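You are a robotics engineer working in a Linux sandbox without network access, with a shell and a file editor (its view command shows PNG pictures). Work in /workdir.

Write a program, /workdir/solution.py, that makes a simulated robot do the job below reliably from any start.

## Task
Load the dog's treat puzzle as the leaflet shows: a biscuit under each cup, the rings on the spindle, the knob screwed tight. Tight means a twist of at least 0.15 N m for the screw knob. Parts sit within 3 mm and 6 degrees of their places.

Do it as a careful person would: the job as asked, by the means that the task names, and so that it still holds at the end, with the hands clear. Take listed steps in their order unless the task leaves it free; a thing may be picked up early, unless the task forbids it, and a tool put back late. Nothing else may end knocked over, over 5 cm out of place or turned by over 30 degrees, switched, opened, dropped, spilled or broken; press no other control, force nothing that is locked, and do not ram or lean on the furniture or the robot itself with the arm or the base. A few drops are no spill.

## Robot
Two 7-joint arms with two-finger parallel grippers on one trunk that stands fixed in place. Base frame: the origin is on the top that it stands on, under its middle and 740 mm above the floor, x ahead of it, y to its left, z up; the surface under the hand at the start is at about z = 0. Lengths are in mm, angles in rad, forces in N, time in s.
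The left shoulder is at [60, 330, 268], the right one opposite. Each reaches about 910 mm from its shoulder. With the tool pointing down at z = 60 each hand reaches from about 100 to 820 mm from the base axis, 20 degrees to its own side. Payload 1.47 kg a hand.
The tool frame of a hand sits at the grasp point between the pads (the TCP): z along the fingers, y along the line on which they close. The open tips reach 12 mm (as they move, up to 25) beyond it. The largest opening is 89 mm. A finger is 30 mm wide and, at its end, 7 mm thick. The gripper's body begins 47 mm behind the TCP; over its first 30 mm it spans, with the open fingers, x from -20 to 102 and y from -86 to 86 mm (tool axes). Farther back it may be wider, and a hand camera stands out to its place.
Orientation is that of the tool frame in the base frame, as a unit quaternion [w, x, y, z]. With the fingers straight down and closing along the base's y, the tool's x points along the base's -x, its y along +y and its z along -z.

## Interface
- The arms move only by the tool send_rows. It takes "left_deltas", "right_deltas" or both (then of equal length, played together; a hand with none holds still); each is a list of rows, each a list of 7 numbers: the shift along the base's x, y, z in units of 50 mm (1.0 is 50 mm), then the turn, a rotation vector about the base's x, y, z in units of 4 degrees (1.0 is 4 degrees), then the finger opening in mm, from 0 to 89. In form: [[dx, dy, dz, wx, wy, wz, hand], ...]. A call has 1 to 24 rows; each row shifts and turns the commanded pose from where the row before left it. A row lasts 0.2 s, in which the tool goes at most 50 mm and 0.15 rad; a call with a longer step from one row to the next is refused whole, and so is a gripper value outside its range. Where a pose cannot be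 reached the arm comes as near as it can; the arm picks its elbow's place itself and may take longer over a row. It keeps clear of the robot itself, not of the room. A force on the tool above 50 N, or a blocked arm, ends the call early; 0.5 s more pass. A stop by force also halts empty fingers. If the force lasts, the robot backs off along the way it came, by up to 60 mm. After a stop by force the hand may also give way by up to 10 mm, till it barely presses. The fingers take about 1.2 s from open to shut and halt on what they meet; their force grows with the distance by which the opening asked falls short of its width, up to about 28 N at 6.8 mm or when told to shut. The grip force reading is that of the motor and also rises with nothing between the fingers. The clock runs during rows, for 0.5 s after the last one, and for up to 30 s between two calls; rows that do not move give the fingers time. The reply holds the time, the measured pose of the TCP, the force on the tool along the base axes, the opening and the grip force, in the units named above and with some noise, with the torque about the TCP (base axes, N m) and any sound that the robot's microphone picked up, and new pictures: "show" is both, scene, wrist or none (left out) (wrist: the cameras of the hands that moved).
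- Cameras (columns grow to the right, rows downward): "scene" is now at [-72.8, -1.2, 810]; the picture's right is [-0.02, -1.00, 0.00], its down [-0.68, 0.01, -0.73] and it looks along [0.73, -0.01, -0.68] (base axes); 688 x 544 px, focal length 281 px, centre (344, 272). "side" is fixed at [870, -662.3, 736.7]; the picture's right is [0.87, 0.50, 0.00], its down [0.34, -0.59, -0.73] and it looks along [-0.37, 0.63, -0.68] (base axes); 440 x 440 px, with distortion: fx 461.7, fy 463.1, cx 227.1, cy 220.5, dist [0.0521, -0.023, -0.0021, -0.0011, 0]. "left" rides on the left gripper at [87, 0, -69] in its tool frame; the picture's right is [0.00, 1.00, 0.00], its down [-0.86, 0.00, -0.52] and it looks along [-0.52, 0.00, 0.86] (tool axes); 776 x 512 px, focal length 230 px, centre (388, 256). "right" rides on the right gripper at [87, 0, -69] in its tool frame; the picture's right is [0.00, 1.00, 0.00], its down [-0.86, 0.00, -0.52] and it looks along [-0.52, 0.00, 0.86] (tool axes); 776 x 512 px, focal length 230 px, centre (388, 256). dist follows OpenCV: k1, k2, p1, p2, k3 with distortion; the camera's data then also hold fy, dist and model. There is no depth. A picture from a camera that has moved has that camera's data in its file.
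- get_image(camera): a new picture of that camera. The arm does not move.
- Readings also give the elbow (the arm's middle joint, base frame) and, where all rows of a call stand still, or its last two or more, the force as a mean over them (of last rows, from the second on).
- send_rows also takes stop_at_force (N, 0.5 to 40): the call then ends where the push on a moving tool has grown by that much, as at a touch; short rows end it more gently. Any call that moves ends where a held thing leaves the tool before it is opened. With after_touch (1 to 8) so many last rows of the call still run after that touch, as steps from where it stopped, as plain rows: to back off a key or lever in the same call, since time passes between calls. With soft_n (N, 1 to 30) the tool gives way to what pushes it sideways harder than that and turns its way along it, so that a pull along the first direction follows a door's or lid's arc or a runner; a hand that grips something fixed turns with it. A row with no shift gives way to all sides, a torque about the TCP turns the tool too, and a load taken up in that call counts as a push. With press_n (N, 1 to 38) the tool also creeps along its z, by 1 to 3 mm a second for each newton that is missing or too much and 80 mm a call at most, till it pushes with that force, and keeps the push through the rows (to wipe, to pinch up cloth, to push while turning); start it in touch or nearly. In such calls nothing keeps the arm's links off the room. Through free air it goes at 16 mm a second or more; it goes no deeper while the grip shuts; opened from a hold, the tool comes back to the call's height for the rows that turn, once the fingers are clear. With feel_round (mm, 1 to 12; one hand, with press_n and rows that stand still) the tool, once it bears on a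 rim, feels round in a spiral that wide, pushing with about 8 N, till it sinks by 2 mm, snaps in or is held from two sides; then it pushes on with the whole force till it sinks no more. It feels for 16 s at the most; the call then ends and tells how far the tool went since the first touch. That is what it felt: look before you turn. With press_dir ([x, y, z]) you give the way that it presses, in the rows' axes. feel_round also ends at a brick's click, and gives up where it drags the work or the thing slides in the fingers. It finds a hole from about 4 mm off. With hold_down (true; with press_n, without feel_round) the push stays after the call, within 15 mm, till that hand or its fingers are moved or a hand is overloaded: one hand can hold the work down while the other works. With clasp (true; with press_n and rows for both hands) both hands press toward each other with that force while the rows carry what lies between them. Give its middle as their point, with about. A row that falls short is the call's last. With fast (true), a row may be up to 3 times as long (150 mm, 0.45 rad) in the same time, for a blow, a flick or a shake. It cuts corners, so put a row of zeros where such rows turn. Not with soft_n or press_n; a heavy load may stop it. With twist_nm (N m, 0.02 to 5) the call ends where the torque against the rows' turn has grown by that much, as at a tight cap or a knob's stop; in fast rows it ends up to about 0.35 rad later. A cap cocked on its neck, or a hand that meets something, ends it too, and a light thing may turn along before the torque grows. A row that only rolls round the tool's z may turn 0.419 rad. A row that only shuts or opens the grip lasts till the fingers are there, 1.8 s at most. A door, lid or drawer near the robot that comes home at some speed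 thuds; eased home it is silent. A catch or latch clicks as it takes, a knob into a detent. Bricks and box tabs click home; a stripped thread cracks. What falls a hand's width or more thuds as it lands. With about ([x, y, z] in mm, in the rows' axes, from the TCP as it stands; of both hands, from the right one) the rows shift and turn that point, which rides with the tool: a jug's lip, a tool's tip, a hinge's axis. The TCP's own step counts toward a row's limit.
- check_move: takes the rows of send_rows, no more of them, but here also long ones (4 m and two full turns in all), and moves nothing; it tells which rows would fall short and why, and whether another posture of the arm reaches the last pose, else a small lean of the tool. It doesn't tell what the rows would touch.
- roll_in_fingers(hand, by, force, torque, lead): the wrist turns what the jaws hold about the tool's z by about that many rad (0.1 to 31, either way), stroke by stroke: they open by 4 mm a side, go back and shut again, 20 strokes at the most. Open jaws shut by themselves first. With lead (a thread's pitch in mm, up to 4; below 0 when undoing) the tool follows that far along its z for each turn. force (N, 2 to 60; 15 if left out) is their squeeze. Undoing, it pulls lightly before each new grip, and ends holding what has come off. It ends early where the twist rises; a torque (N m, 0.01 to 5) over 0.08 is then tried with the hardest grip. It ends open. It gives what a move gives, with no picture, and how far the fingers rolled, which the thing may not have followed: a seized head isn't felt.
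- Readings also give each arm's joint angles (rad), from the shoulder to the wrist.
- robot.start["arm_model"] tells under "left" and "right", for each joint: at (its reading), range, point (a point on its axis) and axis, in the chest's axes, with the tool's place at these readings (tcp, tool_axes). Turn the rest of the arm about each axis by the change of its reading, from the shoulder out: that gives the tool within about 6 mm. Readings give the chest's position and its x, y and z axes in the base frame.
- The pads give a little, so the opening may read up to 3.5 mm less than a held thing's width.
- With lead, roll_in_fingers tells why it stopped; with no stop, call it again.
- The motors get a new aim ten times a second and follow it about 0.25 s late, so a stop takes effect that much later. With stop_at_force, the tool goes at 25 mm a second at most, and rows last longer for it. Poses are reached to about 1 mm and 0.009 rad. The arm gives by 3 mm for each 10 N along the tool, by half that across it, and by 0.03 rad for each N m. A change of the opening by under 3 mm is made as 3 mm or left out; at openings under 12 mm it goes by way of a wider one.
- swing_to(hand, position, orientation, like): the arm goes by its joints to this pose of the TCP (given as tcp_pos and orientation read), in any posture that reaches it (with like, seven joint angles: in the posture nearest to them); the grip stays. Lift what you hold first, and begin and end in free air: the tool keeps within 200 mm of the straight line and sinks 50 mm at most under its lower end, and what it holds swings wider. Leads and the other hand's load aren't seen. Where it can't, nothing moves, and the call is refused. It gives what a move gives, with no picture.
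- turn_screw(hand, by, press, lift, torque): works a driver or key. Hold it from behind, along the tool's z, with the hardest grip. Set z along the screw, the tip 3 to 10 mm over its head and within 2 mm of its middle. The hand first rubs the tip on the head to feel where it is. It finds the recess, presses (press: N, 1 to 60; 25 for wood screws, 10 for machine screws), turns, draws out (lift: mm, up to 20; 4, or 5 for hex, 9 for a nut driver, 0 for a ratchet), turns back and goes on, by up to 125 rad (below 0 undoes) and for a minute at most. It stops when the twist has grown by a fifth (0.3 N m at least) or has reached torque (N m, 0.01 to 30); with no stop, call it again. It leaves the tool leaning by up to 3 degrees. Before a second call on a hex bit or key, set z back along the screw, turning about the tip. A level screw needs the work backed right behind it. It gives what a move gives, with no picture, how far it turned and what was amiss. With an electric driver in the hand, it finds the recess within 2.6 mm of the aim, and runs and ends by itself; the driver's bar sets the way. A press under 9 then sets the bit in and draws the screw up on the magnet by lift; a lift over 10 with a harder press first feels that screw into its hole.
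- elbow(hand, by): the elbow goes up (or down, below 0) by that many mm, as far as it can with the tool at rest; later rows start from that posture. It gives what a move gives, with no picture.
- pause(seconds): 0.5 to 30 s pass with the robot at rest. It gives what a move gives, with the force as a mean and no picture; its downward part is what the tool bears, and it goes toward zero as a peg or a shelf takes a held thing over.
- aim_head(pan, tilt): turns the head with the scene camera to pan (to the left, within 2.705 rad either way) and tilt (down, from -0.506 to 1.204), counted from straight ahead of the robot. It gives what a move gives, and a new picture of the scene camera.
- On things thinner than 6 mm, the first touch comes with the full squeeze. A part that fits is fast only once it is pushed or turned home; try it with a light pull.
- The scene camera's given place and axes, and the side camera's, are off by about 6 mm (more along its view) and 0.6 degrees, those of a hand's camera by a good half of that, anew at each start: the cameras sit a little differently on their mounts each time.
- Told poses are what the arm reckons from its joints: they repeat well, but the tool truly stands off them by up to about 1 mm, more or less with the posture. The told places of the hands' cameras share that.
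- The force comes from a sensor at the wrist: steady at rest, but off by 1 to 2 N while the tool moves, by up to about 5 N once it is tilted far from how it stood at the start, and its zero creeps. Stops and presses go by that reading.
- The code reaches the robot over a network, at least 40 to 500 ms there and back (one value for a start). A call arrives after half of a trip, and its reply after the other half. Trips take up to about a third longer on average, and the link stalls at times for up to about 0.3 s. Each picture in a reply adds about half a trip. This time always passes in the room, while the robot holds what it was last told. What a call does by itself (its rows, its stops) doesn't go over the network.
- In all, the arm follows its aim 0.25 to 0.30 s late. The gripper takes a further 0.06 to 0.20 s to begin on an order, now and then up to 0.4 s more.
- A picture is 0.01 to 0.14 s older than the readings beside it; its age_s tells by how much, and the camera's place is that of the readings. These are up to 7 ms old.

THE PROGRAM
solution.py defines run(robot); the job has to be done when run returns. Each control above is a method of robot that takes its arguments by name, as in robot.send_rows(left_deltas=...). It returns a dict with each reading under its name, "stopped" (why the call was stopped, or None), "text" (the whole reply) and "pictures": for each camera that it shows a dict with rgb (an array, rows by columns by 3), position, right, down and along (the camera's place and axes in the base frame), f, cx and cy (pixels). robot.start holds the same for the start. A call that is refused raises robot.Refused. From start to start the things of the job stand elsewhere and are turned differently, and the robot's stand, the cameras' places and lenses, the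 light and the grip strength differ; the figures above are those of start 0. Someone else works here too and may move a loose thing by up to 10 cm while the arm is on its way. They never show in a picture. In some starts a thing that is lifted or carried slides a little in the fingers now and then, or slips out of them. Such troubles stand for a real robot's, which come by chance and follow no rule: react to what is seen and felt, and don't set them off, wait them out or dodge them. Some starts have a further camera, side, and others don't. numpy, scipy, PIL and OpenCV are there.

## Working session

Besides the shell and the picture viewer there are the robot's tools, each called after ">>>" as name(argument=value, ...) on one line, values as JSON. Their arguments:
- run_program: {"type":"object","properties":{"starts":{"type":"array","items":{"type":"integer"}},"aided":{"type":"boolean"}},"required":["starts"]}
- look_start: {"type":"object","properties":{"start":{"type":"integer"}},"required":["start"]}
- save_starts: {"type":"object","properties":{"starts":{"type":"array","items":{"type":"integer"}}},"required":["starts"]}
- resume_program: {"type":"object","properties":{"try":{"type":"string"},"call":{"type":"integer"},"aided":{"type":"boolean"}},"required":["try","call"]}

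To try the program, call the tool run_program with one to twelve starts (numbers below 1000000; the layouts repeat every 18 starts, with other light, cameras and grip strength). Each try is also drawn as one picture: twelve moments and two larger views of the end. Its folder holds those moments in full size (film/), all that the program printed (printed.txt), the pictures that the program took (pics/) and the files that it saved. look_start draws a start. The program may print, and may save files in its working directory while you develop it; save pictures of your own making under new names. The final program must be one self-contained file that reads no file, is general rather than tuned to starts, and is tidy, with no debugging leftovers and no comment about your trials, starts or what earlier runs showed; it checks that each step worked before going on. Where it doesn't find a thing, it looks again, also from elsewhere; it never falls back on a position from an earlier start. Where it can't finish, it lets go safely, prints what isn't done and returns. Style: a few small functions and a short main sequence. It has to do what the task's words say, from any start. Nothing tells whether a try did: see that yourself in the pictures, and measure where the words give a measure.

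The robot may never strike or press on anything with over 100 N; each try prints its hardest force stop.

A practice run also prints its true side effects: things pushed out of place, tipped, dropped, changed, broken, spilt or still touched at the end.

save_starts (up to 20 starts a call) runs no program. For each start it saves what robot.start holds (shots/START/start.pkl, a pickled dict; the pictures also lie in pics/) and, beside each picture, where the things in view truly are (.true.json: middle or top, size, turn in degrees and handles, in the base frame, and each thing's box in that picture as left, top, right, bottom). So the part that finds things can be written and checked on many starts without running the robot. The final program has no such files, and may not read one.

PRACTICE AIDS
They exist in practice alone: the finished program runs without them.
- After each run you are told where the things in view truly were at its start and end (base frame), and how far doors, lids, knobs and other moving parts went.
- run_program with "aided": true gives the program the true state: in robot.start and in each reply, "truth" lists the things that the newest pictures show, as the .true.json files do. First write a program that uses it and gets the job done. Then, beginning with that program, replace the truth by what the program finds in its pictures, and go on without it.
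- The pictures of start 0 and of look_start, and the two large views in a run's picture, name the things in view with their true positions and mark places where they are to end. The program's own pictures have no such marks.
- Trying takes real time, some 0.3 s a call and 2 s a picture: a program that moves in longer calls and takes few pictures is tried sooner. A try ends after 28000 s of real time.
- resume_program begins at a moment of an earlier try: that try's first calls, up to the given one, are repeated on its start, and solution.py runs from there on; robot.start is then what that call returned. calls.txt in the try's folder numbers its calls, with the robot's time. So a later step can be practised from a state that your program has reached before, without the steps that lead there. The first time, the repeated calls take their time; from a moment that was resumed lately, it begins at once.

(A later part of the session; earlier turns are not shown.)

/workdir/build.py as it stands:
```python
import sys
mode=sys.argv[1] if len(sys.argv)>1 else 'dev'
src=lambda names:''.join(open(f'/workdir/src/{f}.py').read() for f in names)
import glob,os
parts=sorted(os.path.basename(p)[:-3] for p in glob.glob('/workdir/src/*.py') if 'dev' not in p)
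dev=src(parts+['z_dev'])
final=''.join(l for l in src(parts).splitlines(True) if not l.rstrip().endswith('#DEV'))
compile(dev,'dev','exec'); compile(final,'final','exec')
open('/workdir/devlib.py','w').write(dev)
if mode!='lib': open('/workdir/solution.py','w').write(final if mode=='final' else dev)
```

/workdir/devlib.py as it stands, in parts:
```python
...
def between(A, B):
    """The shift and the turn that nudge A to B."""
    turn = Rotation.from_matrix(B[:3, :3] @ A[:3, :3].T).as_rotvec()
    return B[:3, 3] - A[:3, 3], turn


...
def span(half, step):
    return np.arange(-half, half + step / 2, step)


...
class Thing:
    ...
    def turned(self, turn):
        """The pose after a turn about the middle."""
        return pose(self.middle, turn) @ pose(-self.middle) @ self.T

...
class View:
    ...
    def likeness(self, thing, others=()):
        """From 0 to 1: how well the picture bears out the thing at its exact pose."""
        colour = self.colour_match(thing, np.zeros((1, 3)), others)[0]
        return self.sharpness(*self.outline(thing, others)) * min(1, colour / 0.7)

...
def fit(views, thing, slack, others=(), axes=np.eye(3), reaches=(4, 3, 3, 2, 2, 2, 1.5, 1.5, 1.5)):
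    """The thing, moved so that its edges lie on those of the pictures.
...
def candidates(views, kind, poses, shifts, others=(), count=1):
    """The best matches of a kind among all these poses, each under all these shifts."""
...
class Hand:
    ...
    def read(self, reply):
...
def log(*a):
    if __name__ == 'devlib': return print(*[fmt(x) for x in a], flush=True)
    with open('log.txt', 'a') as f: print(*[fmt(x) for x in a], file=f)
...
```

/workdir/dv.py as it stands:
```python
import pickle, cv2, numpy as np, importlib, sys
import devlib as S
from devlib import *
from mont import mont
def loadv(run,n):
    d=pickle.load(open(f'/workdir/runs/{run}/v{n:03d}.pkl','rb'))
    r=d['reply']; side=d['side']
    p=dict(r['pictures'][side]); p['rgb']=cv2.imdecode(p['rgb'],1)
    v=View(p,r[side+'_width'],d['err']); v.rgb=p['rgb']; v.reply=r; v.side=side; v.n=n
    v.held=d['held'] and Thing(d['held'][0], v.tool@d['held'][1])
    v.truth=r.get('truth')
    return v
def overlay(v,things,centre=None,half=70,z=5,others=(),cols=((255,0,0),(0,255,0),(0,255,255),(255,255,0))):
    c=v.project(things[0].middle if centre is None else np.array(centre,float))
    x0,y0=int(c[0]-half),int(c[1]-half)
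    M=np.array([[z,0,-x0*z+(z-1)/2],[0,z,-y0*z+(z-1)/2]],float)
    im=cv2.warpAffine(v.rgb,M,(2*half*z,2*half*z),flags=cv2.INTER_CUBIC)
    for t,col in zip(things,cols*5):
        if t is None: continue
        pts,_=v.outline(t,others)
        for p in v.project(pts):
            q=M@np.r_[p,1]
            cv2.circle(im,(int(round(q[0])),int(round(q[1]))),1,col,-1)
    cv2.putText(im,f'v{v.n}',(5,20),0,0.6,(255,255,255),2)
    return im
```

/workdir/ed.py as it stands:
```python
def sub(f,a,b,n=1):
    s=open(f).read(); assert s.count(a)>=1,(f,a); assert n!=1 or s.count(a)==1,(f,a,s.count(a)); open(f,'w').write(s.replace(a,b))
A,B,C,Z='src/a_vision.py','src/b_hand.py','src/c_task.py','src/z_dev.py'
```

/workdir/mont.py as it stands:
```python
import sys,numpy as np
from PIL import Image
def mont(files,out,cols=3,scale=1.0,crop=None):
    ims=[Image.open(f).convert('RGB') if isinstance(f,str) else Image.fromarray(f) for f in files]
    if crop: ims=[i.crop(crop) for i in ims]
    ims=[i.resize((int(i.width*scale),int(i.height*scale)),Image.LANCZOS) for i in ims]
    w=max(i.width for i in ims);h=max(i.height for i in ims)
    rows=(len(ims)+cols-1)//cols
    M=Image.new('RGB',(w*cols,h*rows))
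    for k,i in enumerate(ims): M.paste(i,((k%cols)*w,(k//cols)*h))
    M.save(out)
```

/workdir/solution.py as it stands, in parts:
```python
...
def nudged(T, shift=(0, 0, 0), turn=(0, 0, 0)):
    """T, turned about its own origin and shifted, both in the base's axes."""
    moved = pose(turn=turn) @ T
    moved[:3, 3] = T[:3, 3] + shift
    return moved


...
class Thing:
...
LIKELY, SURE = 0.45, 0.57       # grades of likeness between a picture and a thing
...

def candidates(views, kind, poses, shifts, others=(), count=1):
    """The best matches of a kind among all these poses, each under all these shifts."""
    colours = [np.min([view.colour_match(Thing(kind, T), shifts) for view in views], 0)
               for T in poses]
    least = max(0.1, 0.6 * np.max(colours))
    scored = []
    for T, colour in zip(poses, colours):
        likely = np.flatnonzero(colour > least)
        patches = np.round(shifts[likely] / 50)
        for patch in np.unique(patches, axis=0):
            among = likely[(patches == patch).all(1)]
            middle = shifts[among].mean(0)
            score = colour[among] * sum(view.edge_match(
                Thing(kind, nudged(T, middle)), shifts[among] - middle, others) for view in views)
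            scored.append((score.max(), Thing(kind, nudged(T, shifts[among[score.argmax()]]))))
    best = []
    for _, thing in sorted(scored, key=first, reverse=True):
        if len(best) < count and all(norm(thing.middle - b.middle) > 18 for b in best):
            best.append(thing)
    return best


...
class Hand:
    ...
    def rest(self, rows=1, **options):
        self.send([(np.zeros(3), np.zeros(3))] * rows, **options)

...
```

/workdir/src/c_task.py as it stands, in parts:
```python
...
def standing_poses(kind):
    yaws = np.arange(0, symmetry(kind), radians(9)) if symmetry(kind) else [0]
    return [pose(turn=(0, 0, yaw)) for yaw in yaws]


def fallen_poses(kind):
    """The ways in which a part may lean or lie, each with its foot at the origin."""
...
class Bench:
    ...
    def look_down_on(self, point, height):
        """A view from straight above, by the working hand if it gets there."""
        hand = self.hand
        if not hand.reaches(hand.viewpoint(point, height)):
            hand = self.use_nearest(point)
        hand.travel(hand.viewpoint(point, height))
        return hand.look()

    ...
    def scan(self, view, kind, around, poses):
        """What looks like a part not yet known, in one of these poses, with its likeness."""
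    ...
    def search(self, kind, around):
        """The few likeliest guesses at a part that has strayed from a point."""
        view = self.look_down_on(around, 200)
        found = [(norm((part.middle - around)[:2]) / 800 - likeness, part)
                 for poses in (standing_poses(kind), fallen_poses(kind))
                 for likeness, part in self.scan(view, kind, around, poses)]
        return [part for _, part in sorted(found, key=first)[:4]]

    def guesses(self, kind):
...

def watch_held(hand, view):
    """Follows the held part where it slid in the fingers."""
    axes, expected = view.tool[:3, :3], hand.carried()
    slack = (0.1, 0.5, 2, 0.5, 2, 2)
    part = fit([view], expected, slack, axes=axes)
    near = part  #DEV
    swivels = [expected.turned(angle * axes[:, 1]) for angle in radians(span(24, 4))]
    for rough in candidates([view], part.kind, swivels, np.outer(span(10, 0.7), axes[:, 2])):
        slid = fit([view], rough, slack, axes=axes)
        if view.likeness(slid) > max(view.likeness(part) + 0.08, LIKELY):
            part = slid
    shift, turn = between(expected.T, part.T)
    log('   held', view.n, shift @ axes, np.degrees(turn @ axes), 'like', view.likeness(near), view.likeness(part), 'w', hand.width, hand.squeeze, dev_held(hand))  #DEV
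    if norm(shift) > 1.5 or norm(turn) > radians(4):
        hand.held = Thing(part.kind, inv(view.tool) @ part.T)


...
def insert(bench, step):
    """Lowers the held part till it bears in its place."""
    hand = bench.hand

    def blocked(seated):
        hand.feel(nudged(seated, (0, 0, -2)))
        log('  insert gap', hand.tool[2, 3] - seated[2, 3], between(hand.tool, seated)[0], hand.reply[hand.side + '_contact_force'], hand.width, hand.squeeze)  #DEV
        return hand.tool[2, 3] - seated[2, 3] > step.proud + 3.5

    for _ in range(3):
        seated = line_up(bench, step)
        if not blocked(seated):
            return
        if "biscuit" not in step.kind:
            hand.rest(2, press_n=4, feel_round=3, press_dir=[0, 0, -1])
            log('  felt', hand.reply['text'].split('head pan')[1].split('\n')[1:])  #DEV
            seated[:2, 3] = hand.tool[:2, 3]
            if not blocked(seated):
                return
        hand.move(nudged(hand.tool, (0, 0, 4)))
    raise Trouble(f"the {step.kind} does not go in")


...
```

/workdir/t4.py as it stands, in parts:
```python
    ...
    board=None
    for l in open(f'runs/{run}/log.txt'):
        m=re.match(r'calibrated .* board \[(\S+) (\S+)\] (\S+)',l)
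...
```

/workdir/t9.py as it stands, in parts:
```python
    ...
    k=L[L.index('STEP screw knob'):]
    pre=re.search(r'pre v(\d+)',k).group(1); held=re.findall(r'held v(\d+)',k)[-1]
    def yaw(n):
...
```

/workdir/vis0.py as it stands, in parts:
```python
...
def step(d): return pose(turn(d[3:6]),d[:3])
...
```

View /workdir/view/a.png

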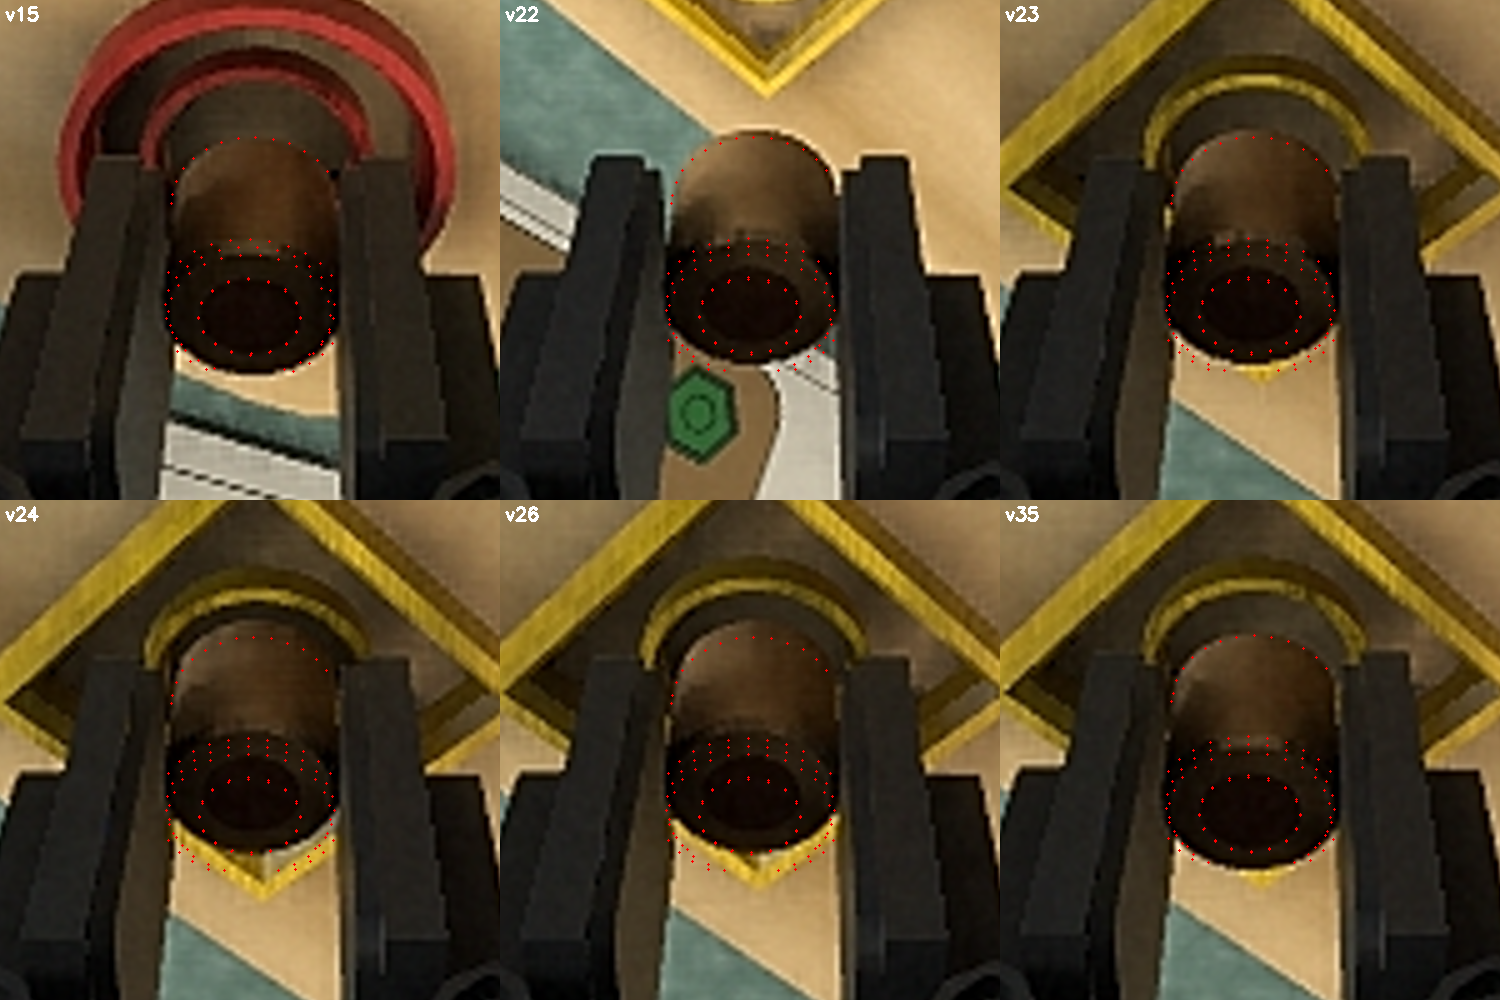

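```bash
cd /workdir && cat > t11.py <<'E'
from dv import *
import glob,re,sys
for run in sorted(glob.glob('runs/'+sys.argv[1])):
    run=run[5:]
    L=open(f'runs/{run}/log.txt').read()
    for n in re.findall(r'held v(\d+)',L):
        view=loadv(run,int(n)); expected=view.held; axes=view.tool[:3,:3]
        slack = (0.1, 0.5, 2, 0.5, 2, 2)
        part = fit([view], expected, slack, axes=axes)
        out=[]
        for sw in (span(24,4),[0]):
            swivels = [expected.turned(angle * axes[:, 1]) for angle in radians(sw)]
            for rough in candidates([view], part.kind, swivels, np.outer(span(10, 0.7), axes[:, 2])):
                out.append(fit([view], rough, slack, axes=axes))
        d=lambda p:(lambda s,t:f"z{(s@axes)[2]:+.1f} a{np.degrees(t@axes)[1]:+.0f} L{view.likeness(p):.2f}")(*between(expected.T,p.T))
        if len(out)<2 or any(norm(between(part.T,o.T)[0])>0.8 or norm(between(part.T,o.T)[1])>0.05 for o in out) and max(view.likeness(o) for o in out)>view.likeness(part) or abs((between(expected.T,part.T)[0]@axes)[2])>1.1 or view.likeness(part)<0.33:
            print(run,n,part.kind,'|',d(part),'|',' | '.join(d(o) for o in out),flush=True)
E
time python3 t11.py "027_*"
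```

```text
027_start100 57 yellow cup | z-1.1 a-1 L0.72 | z+1.7 a-2 L0.66 | z-1.1 a-1 L0.72
027_start100 58 yellow cup | z-0.9 a-1 L0.72 | z+1.9 a-2 L0.67 | z-0.9 a-1 L0.72
027_start100 59 yellow cup | z-1.0 a-1 L0.72 | z+2.0 a-2 L0.67 | z-0.9 a-1 L0.72
027_start100 65 green cup | z-1.2 a-1 L0.60 | z-1.0 a-2 L0.55 | z-1.0 a-2 L0.55
027_start100 67 green cup | z-1.1 a-1 L0.62 | z+6.4 a+13 L0.45 | z-0.7 a-1 L0.62
027_start100 81 ring biscuit | z-0.7 a-2 L0.55 | z+0.7 a+0 L0.57 | z+0.7 a+0 L0.57
027_start100 82 ring biscuit | z-0.7 a-2 L0.56 | z+0.2 a-1 L0.59 | z+0.2 a-1 L0.59
027_start100 88 chew ring | z+1.5 a-0 L0.84 | z+1.6 a-0 L0.84 | z+1.6 a-0 L0.84
027_start100 112 screw knob | z+0.5 a+0 L0.58 | z+9.1 a-25 L0.44 | z+0.6 a+0 L0.58
027_start100 113 screw knob | z+0.5 a+0 L0.60 | z+9.2 a-24 L0.45 | z+0.5 a+0 L0.60
027_start101 15 marrow biscuit | z-0.3 a-0 L0.41 | z-0.2 a+3 L0.35 | z-0.4 a-0 L0.41
027_start101 22 marrow biscuit | z+1.2 a-1 L0.53 | z+1.6 a-2 L0.52 | z+1.3 a-1 L0.53
027_start101 23 marrow biscuit | z+1.5 a-0 L0.49 | z+1.5 a+0 L0.49 | z+1.5 a+0 L0.49
027_start101 24 marrow biscuit | z-0.0 a-1 L0.32 | z+1.8 a-7 L0.39 | z+3.0 a+0 L0.45
027_start101 25 marrow biscuit | z+0.0 a-1 L0.30 | z-1.1 a-12 L0.40 | z+2.9 a-1 L0.49
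027_start101 26 marrow biscuit | z+0.2 a-0 L0.30 | z+0.1 a-12 L0.38 | z+2.8 a-1 L0.47
027_start101 62 red cup | z-0.9 a-1 L0.67 | z+5.2 a+12 L0.53 | z-0.9 a-1 L0.67
027_start101 75 green cup | z-1.2 a-0 L0.64 | z-1.2 a-1 L0.64 | z-1.2 a-1 L0.64
027_start101 76 green cup | z-1.1 a-0 L0.65 | z-1.1 a-0 L0.65 | z-1.1 a-0 L0.65
027_start101 83 blue cup | z+1.7 a-1 L0.68 | z+3.7 a-2 L0.63 | z+2.0 a-1 L0.68
027_start101 91 ring biscuit | z-0.5 a-1 L0.49 | z+0.9 a+3 L0.50 | z+0.9 a+3 L0.50
027_start101 118 screw knob | z+0.1 a+1 L0.62 | z+9.8 a-23 L0.42 | z+0.1 a+1 L0.62
027_start101 119 screw knob | z+0.0 a+0 L0.63 | z+8.8 a-24 L0.45 | z+0.0 a+0 L0.63
027_start102 29 marrow biscuit | z-0.4 a-0 L0.47 | z-0.3 a-3 L0.43 | z-0.4 a-0 L0.47
027_start102 31 marrow biscuit | z-0.3 a+0 L0.43 | z-0.3 a-3 L0.38 | z-0.4 a+0 L0.43
027_start102 38 marrow biscuit | z-0.2 a-0 L0.44 | z-0.0 a-4 L0.36 | z-0.3 a-0 L0.44
027_start102 51 red cup | z-0.2 a-0 L0.66 | z+7.6 a+17 L0.50 | z-0.2 a-0 L0.66
027_start102 65 green cup | z-1.3 a-1 L0.71 | z+0.8 a-1 L0.62 | z-1.3 a-1 L0.70
027_start102 66 green cup | z-1.1 a-1 L0.71 | z+5.1 a+12 L0.61 | z-1.1 a-1 L0.71
027_start102 122 screw knob | z+0.2 a+0 L0.62 | z+9.0 a-24 L0.45 | z+0.2 a+0 L0.62
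027_start103 22 marrow biscuit | z+0.2 a-0 L0.38 | z+0.0 a-4 L0.34 | z+0.2 a-0 L0.38
027_start103 72 yellow cup | z-0.5 a-1 L0.72 | z+6.8 a+15 L0.47 | z-0.4 a-1 L0.72
027_start103 78 green cup | z-1.7 a-2 L0.64 | z+0.5 a-2 L0.64 | z-1.6 a-2 L0.64
027_start103 79 green cup | z-0.2 a-1 L0.64 | z+5.2 a+12 L0.52 | z-0.2 a-1 L0.65
027_start103 122 screw knob | z-0.0 a+0 L0.56 | z-1.0 a+1 L0.55 | z-0.0 a+0 L0.56
027_start103 124 screw knob | z-0.0 a+0 L0.58 | z+9.5 a-23 L0.49 | z-0.0 a+0 L0.58
027_start104 14 marrow biscuit | z+0.3 a+0 L0.40 | z+0.3 a-3 L0.37 | z+0.3 a-0 L0.40
027_start104 26 marrow biscuit | z+0.1 a-0 L0.42 | z+0.0 a-4 L0.37 | z+0.0 a-0 L0.42
027_start104 33 marrow biscuit | z-0.9 a+0 L0.43 | z-1.0 a-4 L0.41 | z-0.9 a-0 L0.43
027_start104 53 red cup | z-1.5 a-1 L0.59 | z+0.5 a-3 L0.63 | z-1.5 a-1 L0.60
027_start104 69 green cup | z-0.8 a-0 L0.68 | z+1.0 a-3 L0.61 | z-0.8 a-0 L0.68
027_start104 77 blue cup | z-0.7 a-1 L0.66 | z+2.9 a+4 L0.55 | z-0.7 a-1 L0.66
027_start104 83 ring biscuit | z-0.1 a+1 L0.46 | z+0.9 a-24 L0.40 | z-0.1 a+2 L0.47
027_start104 97 ring biscuit | z+0.0 a+0 L0.48 | z+1.0 a-24 L0.43 | z+0.0 a+0 L0.48
027_start104 115 screw knob | z+0.1 a+0 L0.55 | z+8.5 a-25 L0.45 | z+0.1 a+0 L0.56
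027_start105 56 yellow cup | z-0.7 a-2 L0.71 | z+2.3 a-2 L0.62 | z-0.6 a-1 L0.71
027_start105 111 screw knob | z+0.4 a+1 L0.57 | z+8.9 a-25 L0.47 | z+0.4 a+1 L0.57
027_start106 50 red cup | z-1.6 a-1 L0.61 | z-1.6 a-1 L0.61 | z-1.6 a-1 L0.61
027_start106 57 yellow cup | z-1.4 a-1 L0.72 | z-1.4 a-1 L0.72 | z-1.4 a-1 L0.72
027_start106 64 green cup | z-1.4 a-1 L0.67 | z-1.2 a-1 L0.67 | z-1.2 a-1 L0.67
027_start106 65 green cup | z-1.2 a-1 L0.67 | z+5.7 a+15 L0.51 | z-1.2 a-1 L0.67
027_start106 71 blue cup | z-1.4 a-1 L0.68 | z-1.5 a-1 L0.68 | z-1.5 a-1 L0.68
027_start106 72 blue cup | z-1.3 a-1 L0.67 | z-1.3 a-1 L0.67 | z-1.3 a-1 L0.67
027_start106 73 blue cup | z-1.2 a-1 L0.69 | z-1.2 a-1 L0.69 | z-1.2 a-1 L0.69
027_start107 56 yellow cup | z-1.2 a-1 L0.65 | z-1.2 a-1 L0.65 | z-1.2 a-1 L0.65
027_start107 64 green cup | z-1.4 a-1 L0.68 | z+0.8 a-3 L0.60 | z-1.3 a-1 L0.68
027_start107 78 ring biscuit | z-1.1 a-2 L0.56 | z-1.0 a-2 L0.56 | z-1.0 a-2 L0.56
027_start107 107 screw knob | z+0.2 a+0 L0.58 | z+9.0 a-25 L0.35 | z+0.2 a+0 L0.58
027_start108 55 red cup | z-0.5 a-0 L0.49 | z+0.3 a+24 L0.31 | z-0.6 a-0 L0.49
027_start108 70 green cup | z-1.2 a-1 L0.64 | z+0.7 a-3 L0.60 | z-1.2 a-1 L0.64
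027_start108 71 green cup | z-1.1 a-1 L0.65 | z+5.8 a+16 L0.46 | z-1.1 a-1 L0.65
027_start108 77 blue cup | z-1.4 a-1 L0.62 | z+0.5 a-3 L0.60 | z-1.4 a-1 L0.62
027_start108 78 blue cup | z-1.5 a-1 L0.59 | z+0.5 a-3 L0.56 | z-1.5 a-1 L0.59
027_start108 112 screw knob | z-0.9 a+0 L0.57 | z+7.5 a-25 L0.39 | z-1.0 a-0 L0.57
027_start108 113 screw knob | z-0.9 a+0 L0.56 | z+7.7 a-25 L0.36 | z-1.0 a-0 L0.57
027_start109 41 marrow biscuit | z-0.1 a+0 L0.37 | z-0.1 a-4 L0.34 | z-0.1 a-0 L0.37
027_start109 62 red cup | z-1.0 a-2 L0.62 | z+1.2 a-2 L0.63 | z-0.9 a-1 L0.61
027_start109 69 yellow cup | z-0.5 a-1 L0.66 | z+1.6 a-3 L0.59 | z-0.4 a-1 L0.67
027_start109 84 blue cup | z-1.0 a-1 L0.66 | z+6.0 a+13 L0.54 | z-0.9 a-1 L0.66
027_start109 123 screw knob | z-0.0 a+0 L0.57 | z+8.9 a-24 L0.48 | z+0.0 a+0 L0.57
027_start109 124 screw knob | z-0.0 a+0 L0.57 | z+8.6 a-24 L0.48 | z+0.0 a+0 L0.57
027_start110 36 marrow biscuit | z-0.2 a+0 L0.43 | z-0.0 a-3 L0.37 | z-0.2 a+0 L0.43
027_start110 55 yellow cup | z-1.4 a-1 L0.71 | z-1.5 a-1 L0.71 | z-1.5 a-1 L0.71
027_start110 56 yellow cup | z-1.2 a-1 L0.67 | z-1.2 a-1 L0.67 | z-1.2 a-1 L0.67
027_start110 104 screw knob | z+0.1 a+0 L0.62 | z+9.1 a-24 L0.44 | z+0.1 a+0 L0.62
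027_start110 105 screw knob | z+0.1 a+0 L0.60 | z+8.6 a-25 L0.46 | z+0.1 a+0 L0.60
027_start111 97 green cup | z-1.7 a-1 L0.63 | z+8.6 a+16 L0.45 | z-1.6 a-1 L0.63
027_start111 104 blue cup | z-1.3 a-1 L0.68 | z+0.9 a-2 L0.67 | z-1.3 a-1 L0.68
027_start111 105 blue cup | z-1.3 a-1 L0.65 | z+4.5 a+11 L0.54 | z-1.2 a-1 L0.65
027_start111 106 blue cup | z-1.3 a-1 L0.67 | z+4.9 a+12 L0.54 | z-1.3 a-1 L0.67
real	2m21.983s
user	2m18.394s
sys	0m0.918s
```

```bash
cd /workdir && for r in runs/027_* runs/025_* runs/023_start{12,19,27,33}; do awk -v r=$r '/STEP/{k=$2" "$3} /insert gap/{g=$3; f=$7" "$8" "$9; if(p){print r,k,"before",b,bf,"after",g,m; p=0}} /felt/{p=1;b=g;bf=f;m=substr($0,30,40)}' $r/log.txt; done; grep -A12 "feel_round" runs/027_start108/calls.txt | head -5; grep -c . runs/027_start108/calls.txt; grep "feel_round" runs/027_start108/calls.txt | cut -c1-300
```

```text
runs/027_start100 chew ring before 11.68 (-0.10 0.10 1.00) after -0.02 t hand): it sank and bears again, or is 
runs/027_start102 chew ring before 11.54 (-0.40 0.70 0.90) after -0.76 t hand): it sank and bears again, or is 
runs/027_start104 chew ring before 11.98 (-0.70 1.40 0.50) after 0.08 t hand): it sank and bears again, or is 
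runs/027_start105 chew ring before 11.67 (-1.00 0.20 1.00) after -0.53 t hand): it sank and bears again, or is 
runs/027_start108 chew ring before 36.18 (0.50 0.20 0.50) after 0.18 t hand): it sank and bears again, or is 
runs/027_start108 chew ring before 15.42 (1.40 -1.60 -1.60) after 0.12 t hand): it sank and bears again, or is 
runs/027_start108 screw knob before 14.27 (1.00 -1.10 -1.30) after 10.27 
runs/027_start109 chew ring before 26.53 (-0.10 0.20 -0.50) after -0.87 t hand): it sank and bears again, or is 
runs/027_start110 chew ring before 36.22 (-0.20 0.50 0.60) after -0.38 t hand): it sank and bears again, or is 
runs/027_start111 chew ring before 11.82 (-0.10 0.70 0.00) after -0.28 t hand): it sank and bears again, or is 
runs/025_start29 screw knob before 14.54 (-0.50 0.30 0.10) after 9.74 
runs/025_start35 chew ring before 50.81 (-0.30 0.80 0.90) after -1.19 t hand): it sank and bears again, or is 
runs/025_start35 chew ring before 26.13 (0.30 0.30 1.20) after 18.43 t hand): it sank and bears again, or is 
runs/025_start35 chew ring before 24.84 (0.40 0.50 0.00) after -2.06 t hand): it sank and bears again, or is 
runs/023_start12 red cup before 4.43 (0.20 0.70 0.30) after -0.07 
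runs/023_start12 chew ring before 10.31 (-0.10 0.60 0.00) after -2.39 t hand): it sank and bears again, or is 
runs/023_start19 chew ring before 15.20 (-0.30 -0.30 -0.40) after -0.90 t hand): it sank and bears again, or is 
runs/023_start27 chew ring before 36.96 (0.10 0.30 0.80) after 0.36 t hand): it sank and bears again, or is 
runs/023_start27 chew ring before 13.11 (0.10 0.00 0.80) after 1.01 t hand): it sank and bears again, or is 
runs/023_start33 chew ring before 12.43 (-0.10 0.10 1.60) after -0.47 t hand): it sank and bears again, or is 
456
```

```bash
cd /workdir && python3 - <<'E'
from ed import *
sub(C,'''        view = self.look_down_on(around, 200)
        found = [(norm((part.middle - around)[:2]) / 800 - likeness, part)
                 for poses in (standing_poses(kind), fallen_poses(kind))
                 for likeness, part in self.scan(view, kind, around, poses)]
        return [part for _, part in sorted(found, key=first)[:4]]
''','''        views = [self.look_down_on(np.subtract(around, (back, 0, 0)), 200) for back in (0, 90)]
        found = [(likeness - norm((part.middle - around)[:2]) / 800, part)
                 for view in views for poses in (standing_poses(kind), fallen_poses(kind))
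                 for likeness, part in self.scan(view, kind, around, poses)]
        return best_apart(found, 4)
''')
sub(A,'''def candidates(views, kind, poses, shifts, others=(), count=1):''','''def best_apart(scored, count):
    """The things with the highest scores, no two of them in the same place."""
    best = []
    for _, thing in sorted(scored, key=first, reverse=True):
        if len(best) < count and all(norm(thing.middle - b.middle) > 18 for b in best):
            best.append(thing)
    return best


def candidates(views, kind, poses, shifts, others=(), count=1):''')
sub(A,'''            scored.append((score.max(), Thing(kind, nudged(T, shifts[among[score.argmax()]]))))
    best = []
    for _, thing in sorted(scored, key=first, reverse=True):
        if len(best) < count and all(norm(thing.middle - b.middle) > 18 for b in best):
            best.append(thing)
    return best
''','''            scored.append((score.max(), Thing(kind, nudged(T, shifts[among[score.argmax()]]))))
    return best_apart(scored, count)
''')
sub(C,'''    swivels = [expected.turned(angle * axes[:, 1]) for angle in radians(span(24, 4))]
    for rough in candidates([view], part.kind, swivels, np.outer(span(10, 0.7), axes[:, 2])):
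        slid = fit([view], rough, slack, axes=axes)
        if view.likeness(slid) > max(view.likeness(part) + 0.08, LIKELY):
            part = slid
''','''    swivels = [expected.turned(angle * axes[:, 1]) for angle in radians(span(24, 4))]
    for poses, least in ([expected.T], LIKELY - 0.1), (swivels, LIKELY):
        for rough in candidates([view], part.kind, poses, np.outer(span(10, 0.7), axes[:, 2])):
            slid = fit([view], rough, slack, axes=axes)
            if view.likeness(slid) > max(view.likeness(part) + 0.08, least):
                part = slid
''')
sub(C,'''        if "biscuit" not in step.kind:
            hand.rest(2, press_n=4, feel_round=3, press_dir=[0, 0, -1])
            log('  felt', hand.reply['text'].split('head pan')[1].split('\\n')[1:])  #DEV
''','''        for push in () if "biscuit" in step.kind else PUSHES:
            hand.rest(2, press_dir=[0, 0, -1], **push)
            log('  felt', len(push), hand.reply['text'].split('head pan')[1].split('\\n')[1:])  #DEV
''')
sub(C,'''def watch_held(hand, view):''','''PUSHES = {"press_n": 5}, {"press_n": 4, "feel_round": 3}      # for a part that binds on its way in


def watch_held(hand, view):''')
E
python3 build.py final; awk 'length>100' solution.py; python3 build.py; sed -n '/^def insert/,/^def headroom/p' src/c_task.py
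```

```text
def insert(bench, step):
    """Lowers the held part till it bears in its place."""
    hand = bench.hand

    def blocked(seated):
        hand.feel(nudged(seated, (0, 0, -2)))
        log('  insert gap', hand.tool[2, 3] - seated[2, 3], between(hand.tool, seated)[0], hand.reply[hand.side + '_contact_force'], hand.width, hand.squeeze)  #DEV
        return hand.tool[2, 3] - seated[2, 3] > step.proud + 3.5

    for _ in range(3):
        seated = line_up(bench, step)
        if not blocked(seated):
            return
        for push in () if "biscuit" in step.kind else PUSHES:
            hand.rest(2, press_dir=[0, 0, -1], **push)
            log('  felt', len(push), hand.reply['text'].split('head pan')[1].split('\n')[1:])  #DEV
            seated[:2, 3] = hand.tool[:2, 3]
            if not blocked(seated):
                return
        hand.move(nudged(hand.tool, (0, 0, 4)))
    raise Trouble(f"the {step.kind} does not go in")


def headroom(bench, part, goal):
```

>>> run_program(starts=[108,29,35,101,111], aided=true)

```text
start 108: the program ran to its end; ended at 1163 s after 448 calls; force stops 0; side effects: none; picture: runs/028_start108/film.png
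truly, at the start (base frame, mm): puzzle board middle [493.0, -83.0, 46.0], turned 173.0 degrees; marrow biscuit middle [560.0, -416.0, 14.0], turned 107.0 degrees; red puzzle cup middle [476.0, 158.0, 28.0], turned 119.0 degrees; marrow biscuit middle [545.0, -369.0, 14.0], turned 107.0 degrees; yellow puzzle cup middle [471.0, 241.0, 28.0], turned 115.0 degrees; marrow biscuit middle [531.0, -321.0, 14.0], turned 107.0 degrees; green puzzle cup middle [466.0, 306.0, 28.0], turned 80.0 degrees; marrow biscuit middle [516.0, -273.0, 14.0], turned 107.0 degrees; blue puzzle cup middle [458.0, 369.0, 28.0], turned 120.0 degrees; ring biscuit middle [481.0, -404.0, 10.0], turned 107.0 degrees; chew ring middle [552.0, 172.0, 10.0], turned -18.0 degrees; ring biscuit middle [457.0, -328.0, 10.0], turned 107.0 degrees; chew ring middle [545.0, 275.0, 10.0], turned 95.0 degrees; screw knob middle [537.0, 360.0, 18.0], turned 95.0 degrees; leaflet middle [219.0, -17.0, 133.0], turned 89.0 degrees; treat tray middle [500.0, -356.0, 7.0], turned 107.0 degrees
truly, at the end (base frame, mm): puzzle board middle [490.0, -82.0, 46.0], turned 173.0 degrees; marrow biscuit middle [593.0, -53.0, 31.0], turned 131.0 degrees; red puzzle cup middle [583.0, -136.0, 45.0], turned 98.0 degrees; marrow biscuit middle [387.0, -112.0, 31.0], turned 176.0 degrees; yellow puzzle cup middle [388.0, -112.0, 45.0], turned 83.0 degrees; marrow biscuit middle [398.0, -28.0, 31.0], turned 145.0 degrees; green puzzle cup middle [593.0, -53.0, 45.0], turned 52.0 degrees; marrow biscuit middle [581.0, -137.0, 31.0], turned 156.0 degrees; blue puzzle cup middle [396.0, -29.0, 45.0], turned 101.0 degrees; ring biscuit middle [491.0, -84.0, 33.0], turned 145.0 degrees; chew ring middle [490.0, -83.0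, 45.0], turned 23.0 degrees; ring biscuit middle [491.0, -84.0, 57.0], turned 134.0 degrees; chew ring middle [490.0, -82.0, 69.0], turned 62.0 degrees; screw knob middle [490.0, -82.0, 89.0], turned 33.0 degrees; treat tray middle [500.0, -356.0, 7.0], turned 107.0 degrees; parts tray middle [508.0, 277.0, 7.0], turned 95.0 degrees
The puzzle is loaded and its knob is tight.

start 29: the program ran to its end; ended at 1202 s after 465 calls; force stops 0; side effects: none; picture: runs/028_start29/film.png
truly, at the start (base frame, mm): puzzle board middle [488.0, -106.0, 46.0], turned 83.0 degrees; marrow biscuit middle [585.0, -482.0, 14.0], turned 94.0 degrees; red puzzle cup middle [501.0, 127.0, 28.0], turned 91.0 degrees; marrow biscuit middle [582.0, -432.0, 14.0], turned 94.0 degrees; yellow puzzle cup middle [499.0, 192.0, 28.0], turned 111.0 degrees; marrow biscuit middle [578.0, -382.0, 14.0], turned 94.0 degrees; green puzzle cup middle [498.0, 257.0, 28.0], turned 76.0 degrees; marrow biscuit middle [575.0, -332.0, 14.0], turned 94.0 degrees; blue puzzle cup middle [494.0, 321.0, 28.0], turned 116.0 degrees; ring biscuit middle [511.0, -452.0, 10.0], turned 94.0 degrees; chew ring middle [592.0, 130.0, 10.0], turned 15.0 degrees; ring biscuit middle [505.0, -372.0, 10.0], turned 94.0 degrees; chew ring middle [574.0, 221.0, 10.0], turned 91.0 degrees; screw knob middle [572.0, 307.0, 18.0], turned 91.0 degrees; leaflet middle [269.0, -126.0, 133.0], turned 89.0 degrees; parts tray middle [538.0, 226.0, 7.0], turned 91.0 degrees
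truly, at the end (base frame, mm): puzzle board middle [486.0, -105.0, 46.0], turned 81.0 degrees; marrow biscuit middle [514.0, -208.0, 31.0], turned 101.0 degrees; red puzzle cup middle [430.0, -196.0, 45.0], turned 68.0 degrees; marrow biscuit middle [430.0, -195.0, 31.0], turned 160.0 degrees; yellow puzzle cup middle [459.0, -3.0, 45.0], turned 82.0 degrees; marrow biscuit middle [543.0, -14.0, 31.0], turned 130.0 degrees; green puzzle cup middle [513.0, -209.0, 45.0], turned 21.0 degrees; marrow biscuit middle [460.0, -1.0, 31.0], turned 175.0 degrees; blue puzzle cup middle [540.0, -14.0, 45.0], turned 81.0 degrees; ring biscuit middle [486.0, -106.0, 33.0], turned 152.0 degrees; chew ring middle [487.0, -106.0, 69.0], turned -3.0 degrees; ring biscuit middle [487.0, -107.0, 57.0], turned 130.0 degrees; chew ring middle [487.0, -106.0, 45.0], turned 60.0 degrees; screw knob middle [486.0, -105.0, 89.0], turned 30.0 degrees; treat tray middle [540.0, -410.0, 7.0], turned 94.0 degrees; parts tray middle [538.0, 226.0, 7.0], turned 91.0 degrees
Trying again, as the ring biscuit has slipped out.
The puzzle is loaded and its knob is tight.

start 35: the program ran to its end; ended at 1122 s after 460 calls; force stops 0; side effects: none; picture: runs/028_start35/film.png
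truly, at the start (base frame, mm): puzzle board middle [549.0, -65.0, 46.0], turned 0.0 degrees; marrow biscuit middle [567.0, -465.0, 14.0], turned 68.0 degrees; red puzzle cup middle [489.0, 50.0, 24.0], turned 64.0 degrees; marrow biscuit middle [586.0, -419.0, 14.0], turned 68.0 degrees; yellow puzzle cup middle [500.0, 189.0, 28.0], turned 110.0 degrees; marrow biscuit middle [605.0, -373.0, 14.0], turned 68.0 degrees; green puzzle cup middle [500.0, 254.0, 28.0], turned 75.0 degrees; marrow biscuit middle [624.0, -326.0, 14.0], turned 68.0 degrees; blue puzzle cup middle [498.0, 318.0, 28.0], turned 115.0 degrees; ring biscuit middle [514.0, -405.0, 10.0], turned 68.0 degrees; chew ring middle [576.0, 134.0, 10.0], turned 90.0 degrees; ring biscuit middle [544.0, -331.0, 10.0], turned 68.0 degrees; chew ring middle [576.0, 216.0, 10.0], turned 90.0 degrees; screw knob middle [576.0, 302.0, 18.0], turned 90.0 degrees; leaflet middle [246.0, -132.0, 133.0], turned 99.0 degrees; parts tray middle [540.0, 222.0, 7.0], turned 90.0 degrees
truly, at the end (base frame, mm): puzzle board middle [548.0, -65.0, 46.0], turned 0.0 degrees; marrow biscuit middle [647.0, -24.0, 31.0], turned 113.0 degrees; red puzzle cup middle [451.0, -24.0, 45.0], turned 94.0 degrees; marrow biscuit middle [450.0, -107.0, 31.0], turned 68.0 degrees; yellow puzzle cup middle [647.0, -24.0, 45.0], turned 90.0 degrees; marrow biscuit middle [647.0, -108.0, 31.0], turned 98.0 degrees; green puzzle cup middle [451.0, -107.0, 45.0], turned 61.0 degrees; marrow biscuit middle [451.0, -23.0, 31.0], turned 83.0 degrees; blue puzzle cup middle [644.0, -107.0, 45.0], turned 72.0 degrees; ring biscuit middle [548.0, -66.0, 33.0], turned 112.0 degrees; chew ring middle [549.0, -65.0, 69.0], turned 88.0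 degrees; ring biscuit middle [549.0, -65.0, 57.0], turned 96.0 degrees; chew ring middle [548.0, -65.0, 45.0], turned 75.0 degrees; screw knob middle [548.0, -65.0, 89.0], turned 50.0 degrees; treat tray middle [559.0, -381.0, 7.0], turned 68.0 degrees; parts tray middle [540.0, 222.0, 7.0], turned 90.0 degrees
Trying again, as the chew ring is not where it was.
The puzzle is loaded and its knob is tight.

start 101: the program ran to its end; ended at 962 s after 418 calls; force stops 0; side effects: none; picture: runs/028_start101/film.png
truly, at the start (base frame, mm): puzzle board middle [488.0, -106.0, 46.0], turned 83.0 degrees; marrow biscuit middle [585.0, -482.0, 14.0], turned 94.0 degrees; red puzzle cup middle [501.0, 127.0, 28.0], turned 91.0 degrees; marrow biscuit middle [582.0, -432.0, 14.0], turned 94.0 degrees; yellow puzzle cup middle [499.0, 192.0, 28.0], turned 111.0 degrees; marrow biscuit middle [578.0, -382.0, 14.0], turned 94.0 degrees; green puzzle cup middle [498.0, 257.0, 28.0], turned 76.0 degrees; marrow biscuit middle [575.0, -332.0, 14.0], turned 94.0 degrees; blue puzzle cup middle [494.0, 321.0, 28.0], turned 116.0 degrees; ring biscuit middle [511.0, -452.0, 10.0], turned 94.0 degrees; chew ring middle [592.0, 130.0, 10.0], turned 15.0 degrees; ring biscuit middle [505.0, -372.0, 10.0], turned 94.0 degrees; chew ring middle [574.0, 221.0, 10.0], turned 91.0 degrees; screw knob middle [572.0, 307.0, 18.0], turned 91.0 degrees; leaflet middle [269.0, -126.0, 133.0], turned 89.0 degrees; treat tray middle [540.0, -410.0, 7.0], turned 94.0 degrees
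truly, at the end (base frame, mm): puzzle board middle [487.0, -106.0, 46.0], turned 83.0 degrees; marrow biscuit middle [457.0, -3.0, 31.0], turned 132.0 degrees; red puzzle cup middle [433.0, -198.0, 45.0], turned 85.0 degrees; marrow biscuit middle [434.0, -199.0, 31.0], turned 159.0 degrees; yellow puzzle cup middle [456.0, -4.0, 45.0], turned 83.0 degrees; marrow biscuit middle [517.0, -208.0, 31.0], turned 162.0 degrees; green puzzle cup middle [518.0, -209.0, 45.0], turned 24.0 degrees; marrow biscuit middle [539.0, -14.0, 31.0], turned 117.0 degrees; blue puzzle cup middle [538.0, -14.0, 45.0], turned 84.0 degrees; ring biscuit middle [487.0, -107.0, 33.0], turned 147.0 degrees; chew ring middle [487.0, -107.0, 45.0], turned 8.0 degrees; ring biscuit middle [486.0, -106.0, 57.0], turned 139.0 degrees; chew ring middle [487.0, -106.0, 69.0], turned 54.0 degrees; screw knob middle [487.0, -106.0, 89.0], turned 32.0 degrees; treat tray middle [540.0, -410.0, 7.0], turned 94.0 degrees; parts tray middle [538.0, 226.0, 7.0], turned 91.0 degrees
The puzzle is loaded and its knob is tight.

start 111: the program ran to its end; ended at 1038 s after 438 calls; force stops 0; side effects: none; picture: runs/028_start111/film.png
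truly, at the start (base frame, mm): puzzle board middle [480.0, -24.0, 46.0], turned -160.0 degrees; marrow biscuit middle [472.0, -426.0, 14.0], turned 74.0 degrees; red puzzle cup middle [432.0, 157.0, 28.0], turned -169.0 degrees; marrow biscuit middle [486.0, -378.0, 14.0], turned 74.0 degrees; yellow puzzle cup middle [437.0, 241.0, 28.0], turned 106.0 degrees; marrow biscuit middle [501.0, -330.0, 14.0], turned 74.0 degrees; green puzzle cup middle [442.0, 306.0, 28.0], turned 71.0 degrees; marrow biscuit middle [515.0, -282.0, 14.0], turned 74.0 degrees; blue puzzle cup middle [444.0, 370.0, 28.0], turned 111.0 degrees; ring biscuit middle [413.0, -372.0, 10.0], turned 74.0 degrees; chew ring middle [519.0, 160.0, 10.0], turned 131.0 degrees; ring biscuit middle [436.0, -295.0, 10.0], turned 74.0 degrees; chew ring middle [515.0, 263.0, 10.0], turned 86.0 degrees; screw knob middle [521.0, 349.0, 18.0], turned 86.0 degrees; treat tray middle [455.0, -343.0, 7.0], turned 74.0 degrees; leaflet middle [192.0, -65.0, 133.0], turned 91.0 degrees
truly, at the end (base frame, mm): puzzle board middle [479.0, -25.0, 46.0], turned -160.0 degrees; marrow biscuit middle [373.0, -20.0, 31.0], turned 139.0 degrees; red puzzle cup middle [585.0, -30.0, 45.0], turned -179.0 degrees; marrow biscuit middle [557.0, 50.0, 31.0], turned 79.0 degrees; yellow puzzle cup middle [403.0, -98.0, 45.0], turned 20.0 degrees; marrow biscuit middle [402.0, -98.0, 31.0], turned 79.0 degrees; green puzzle cup middle [557.0, 49.0, 45.0], turned 20.0 degrees; marrow biscuit middle [586.0, -29.0, 31.0], turned 64.0 degrees; blue puzzle cup middle [371.0, -18.0, 45.0], turned 57.0 degrees; ring biscuit middle [479.0, -25.0, 57.0], turned 121.0 degrees; chew ring middle [480.0, -25.0, 69.0], turned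 148.0 degrees; ring biscuit middle [481.0, -25.0, 33.0], turned 93.0 degrees; chew ring middle [480.0, -25.0, 45.0], turned 45.0 degrees; screw knob middle [479.0, -25.0, 89.0], turned 36.0 degrees; treat tray middle [455.0, -341.0, 7.0], turned 73.0 degrees; parts tray middle [479.0, 271.0, 7.0], turned 86.0 degrees
The puzzle is loaded and its knob is tight.
```

```bash
cd /workdir; for r in runs/028_*; do awk -v r=$r '/STEP/{k=$2" "$3} /insert gap/{g=$3; if(p){print r,k,t,"before",b,"after",g,m; p=0}} /felt/{p=1;b=g;t=$2;m=substr($0,30,40)}' $r/log.txt; done; echo; grep -B12 -A25 TROUBLE runs/028_start35/log.txt | grep -v "tray\|board v" | cut -c1-160; echo; grep -B9 -A3 TROUBLE runs/028_start29/log.txt | cut -c1-160; echo; grep "stop \|plan\|STEP" runs/028_start111/log.txt | cut -c1-100 | head -0; grep "tray v" runs/028_start111/log.txt | grep treat
```

```text
runs/028_start101 green cup 1 before 4.89 after 0.59 
runs/028_start108 chew ring 1 before 36.12 after -0.08 
runs/028_start108 chew ring 1 before 12.30 after 8.70 
runs/028_start108 chew ring 2 before 8.70 after -1.30 eft hand): it sank and bears again, or i
runs/028_start108 screw knob 1 before 14.04 after 14.04 
runs/028_start108 screw knob 2 before 14.04 after 8.44 eft hand): it sank and bears again, or i
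runs/028_start111 chew ring 1 before 35.81 after 35.41 
runs/028_start111 chew ring 2 before 35.41 after -0.79 eft hand): it sank and bears again, or i
runs/028_start111 screw knob 1 before 14.93 after 10.43 
runs/028_start35 chew ring 1 before 11.52 after 11.52 
runs/028_start35 chew ring 2 before 11.52 after -0.68 eft hand): it sank and bears again, or i

   off [-0.03 0.10 -0.35] [-0.02 0.04 0.00]
   stop stopped in row 11 (right hand): the force on the tool changed by as much as was asked; the [548.72 -65.38 52.82] (0.30 0.50 1.00)
  insert gap 0.45 [0.47 0.30 -0.45] (0.30 0.50 1.00) 41.00 5.20
   locate (v85 v86) ring biscuit [548.71 -65.44 32.72] moved [-0.19 -0.23 0.33] tilt 0.42 like 0.76 TRUE [0.29 0.44 0.28] tilt 0
  check [-0.19 -0.23 0.33] 0.42
STEP chew ring (0 0 38.50) 0 t 561.50 j1 (0.43 0.77)
   locate (v87 v88) chew ring [576.54 215.22 9.19] moved [0.38 0.17 -0.11] tilt 0.66 like 0.79 TRUE [-0.54 0.78 0.81] tilt 0
  plan 0.23 left [175.00 0.00] (0.00 14.00 0.00) gap 12.43 end 
  pre v89 [576.62 215.21 3.31] [0.00 0.00 0.00] like 0.00 TRUE [-0.62 -81.21 0.69] tilt 0
TROUBLE the chew ring is not where it was [577.34 214.79 55.15]
   TRUTH chew ring (576.00 134.00 10.00) 90.00 0
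   TRUTH chew ring (500.00 279.00 10.00) 107.00 0
   locate (v90 v91) chew ring [548.04 -66.37 41.62] moved [-1.83 -0.21 -2.87] tilt 2.34 like 0.00 TRUE [27.96 200.37 -31.62] tilt 0
   locate (v90 v91 v92 v93) chew ring [547.03 -64.15 38.54] moved [-2.85 2.02 -5.94] tilt 4.99 like 0.00 TRUE [28.97 198.15 -28.54] tilt 0
STEP chew ring (0 0 38.50) 1 t 597.70 j1 (0.86 0.45)
   locate (v94 v95) chew ring [576.51 215.31 9.35] moved [-0.11 0.10 0.04] tilt 0.04 like 0.00 TRUE [-0.51 -81.31 0.65] tilt 0
   locate (v94 v95 v96 v97) chew ring [576.49 215.32 9.31] moved [-0.13 0.11 0.01] tilt 0.04 like 0.00 TRUE [-0.49 -81.32 0.69] tilt 0
   cand v98 chew ring [500.84 279.08 9.55] 0.00 0.85 TRUE [-0.84 -0.08 0.45] tilt 0
   cand v98 chew ring [508.08 274.78 21.20] 30.00 0.50 TRUE [-8.08 4.22 -11.20] tilt 0
   cand v98 chew ring [521.95 261.90 27.94] 60.00 0.38 TRUE [-21.95 17.10 -17.94] tilt 0
   cand v98 chew ring [517.47 289.29 29.83] 90.00 0.37 TRUE [-17.47 -10.29 -19.83] tilt 0
   cand v98 chew ring [595.90 126.79 28.10] 90.00 0.32 TRUE [-19.90 7.21 -18.10] tilt 0
   cand v98 chew ring [576.86 119.49 28.10] 60.00 0.31 TRUE [-0.86 14.51 -18.10] tilt 0
   cand v99 chew ring [501.27 278.42 9.22] 0.00 0.80 TRUE [-1.27 0.58 0.78] tilt 0
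   cand v99 chew ring [502.99 277.61 21.33] 30.00 0.41 TRUE [-2.99 1.39 -11.33] tilt 0
   cand v99 chew ring [594.55 136.82 28.59] 90.00 0.33 TRUE [-18.55 -2.82 -18.59] tilt 0
   cand v99 chew ring [521.06 278.82 28.77] 90.00 0.31 TRUE [-21.06 0.18 -18.77] tilt 0
   cand v99 chew ring [503.44 257.67 28.81] 90.00 0.31 TRUE [-3.44 21.33 -18.81] tilt 0
   locate (v100 v101) chew ring [500.46 277.85 8.88] moved [-0.38 -1.23 -0.67] tilt 0.70 like 0.80 TRUE [-0.46 1.15 1.12] tilt 0
  plan 0.07 left [175.00 0.00] (0.00 14.00 0.00) gap 24.78 end 
  pre v102 [500.69 277.74 2.98] [0.17 -0.10 0.05] like 0.82 TRUE [-0.69 1.27 1.02] tilt 0
   squeeze 46.60 48.30 5.40
  grip 48.30 5.40 [-0.18 -0.00 24.38] (0.10 0.20 1.40)

   locate (v93 v94) chew ring [486.77 -108.24 44.87] moved [0.44 -0.87 0.41] tilt 0.17 like 0.84 TRUE [1.23 1.24 0.13] tilt 0
  check [0.44 -0.87 0.41] 0.17
STEP ring biscuit (0 0 50.50) 0 t 670.60 j1 (0.82 0.51)
   locate (v95 v96) ring biscuit [504.71 -371.15 9.70] moved [0.23 -0.22 0.11] tilt 0.34 like 0.81 TRUE [0.29 -0.85 0.30] tilt 0
   tray v95 treat tray [540.00 -408.70 0.00] 0.00 0.98
  plan 0.07 right [175.00 0.00] (0.00 14.00 0.00) gap 28.74 end 
  pre v97 [504.74 -371.14 3.83] [0.02 0.01 0.10] like 0.80 TRUE [0.26 -0.86 0.17] tilt 0
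   squeeze 39.40 41.20 4.00
  grip 41.20 4.00 [0.34 0.00 26.17] (0.10 -0.60 -0.10)
TROUBLE the ring biscuit has slipped out [498.56 -285.75 131.80]
   TRUTH ring biscuit (488.00 -105.00 33.00) 147.00 0
   TRUTH ring biscuit (507.00 -394.00 10.00) 89.00 0
   board v98 [486.15 -106.16 -0.40] [0.09 0.08 0.07] like 0.52

   tray v10 treat tray [456.00 -342.60 0.00] 1.50 0.97
   tray v11 treat tray [456.00 -343.30 0.00] 0.00 0.94
   tray v18 treat tray [456.00 -343.30 0.00] 0.00 0.89
   tray v26 treat tray [456.00 -343.30 0.00] 0.00 0.86
   tray v34 treat tray [456.00 -343.30 0.00] 0.00 0.93
   tray v78 treat tray [456.00 -343.30 0.00] 0.00 0.97
   tray v92 treat tray [455.30 -341.90 0.00] -0.50 0.99
```

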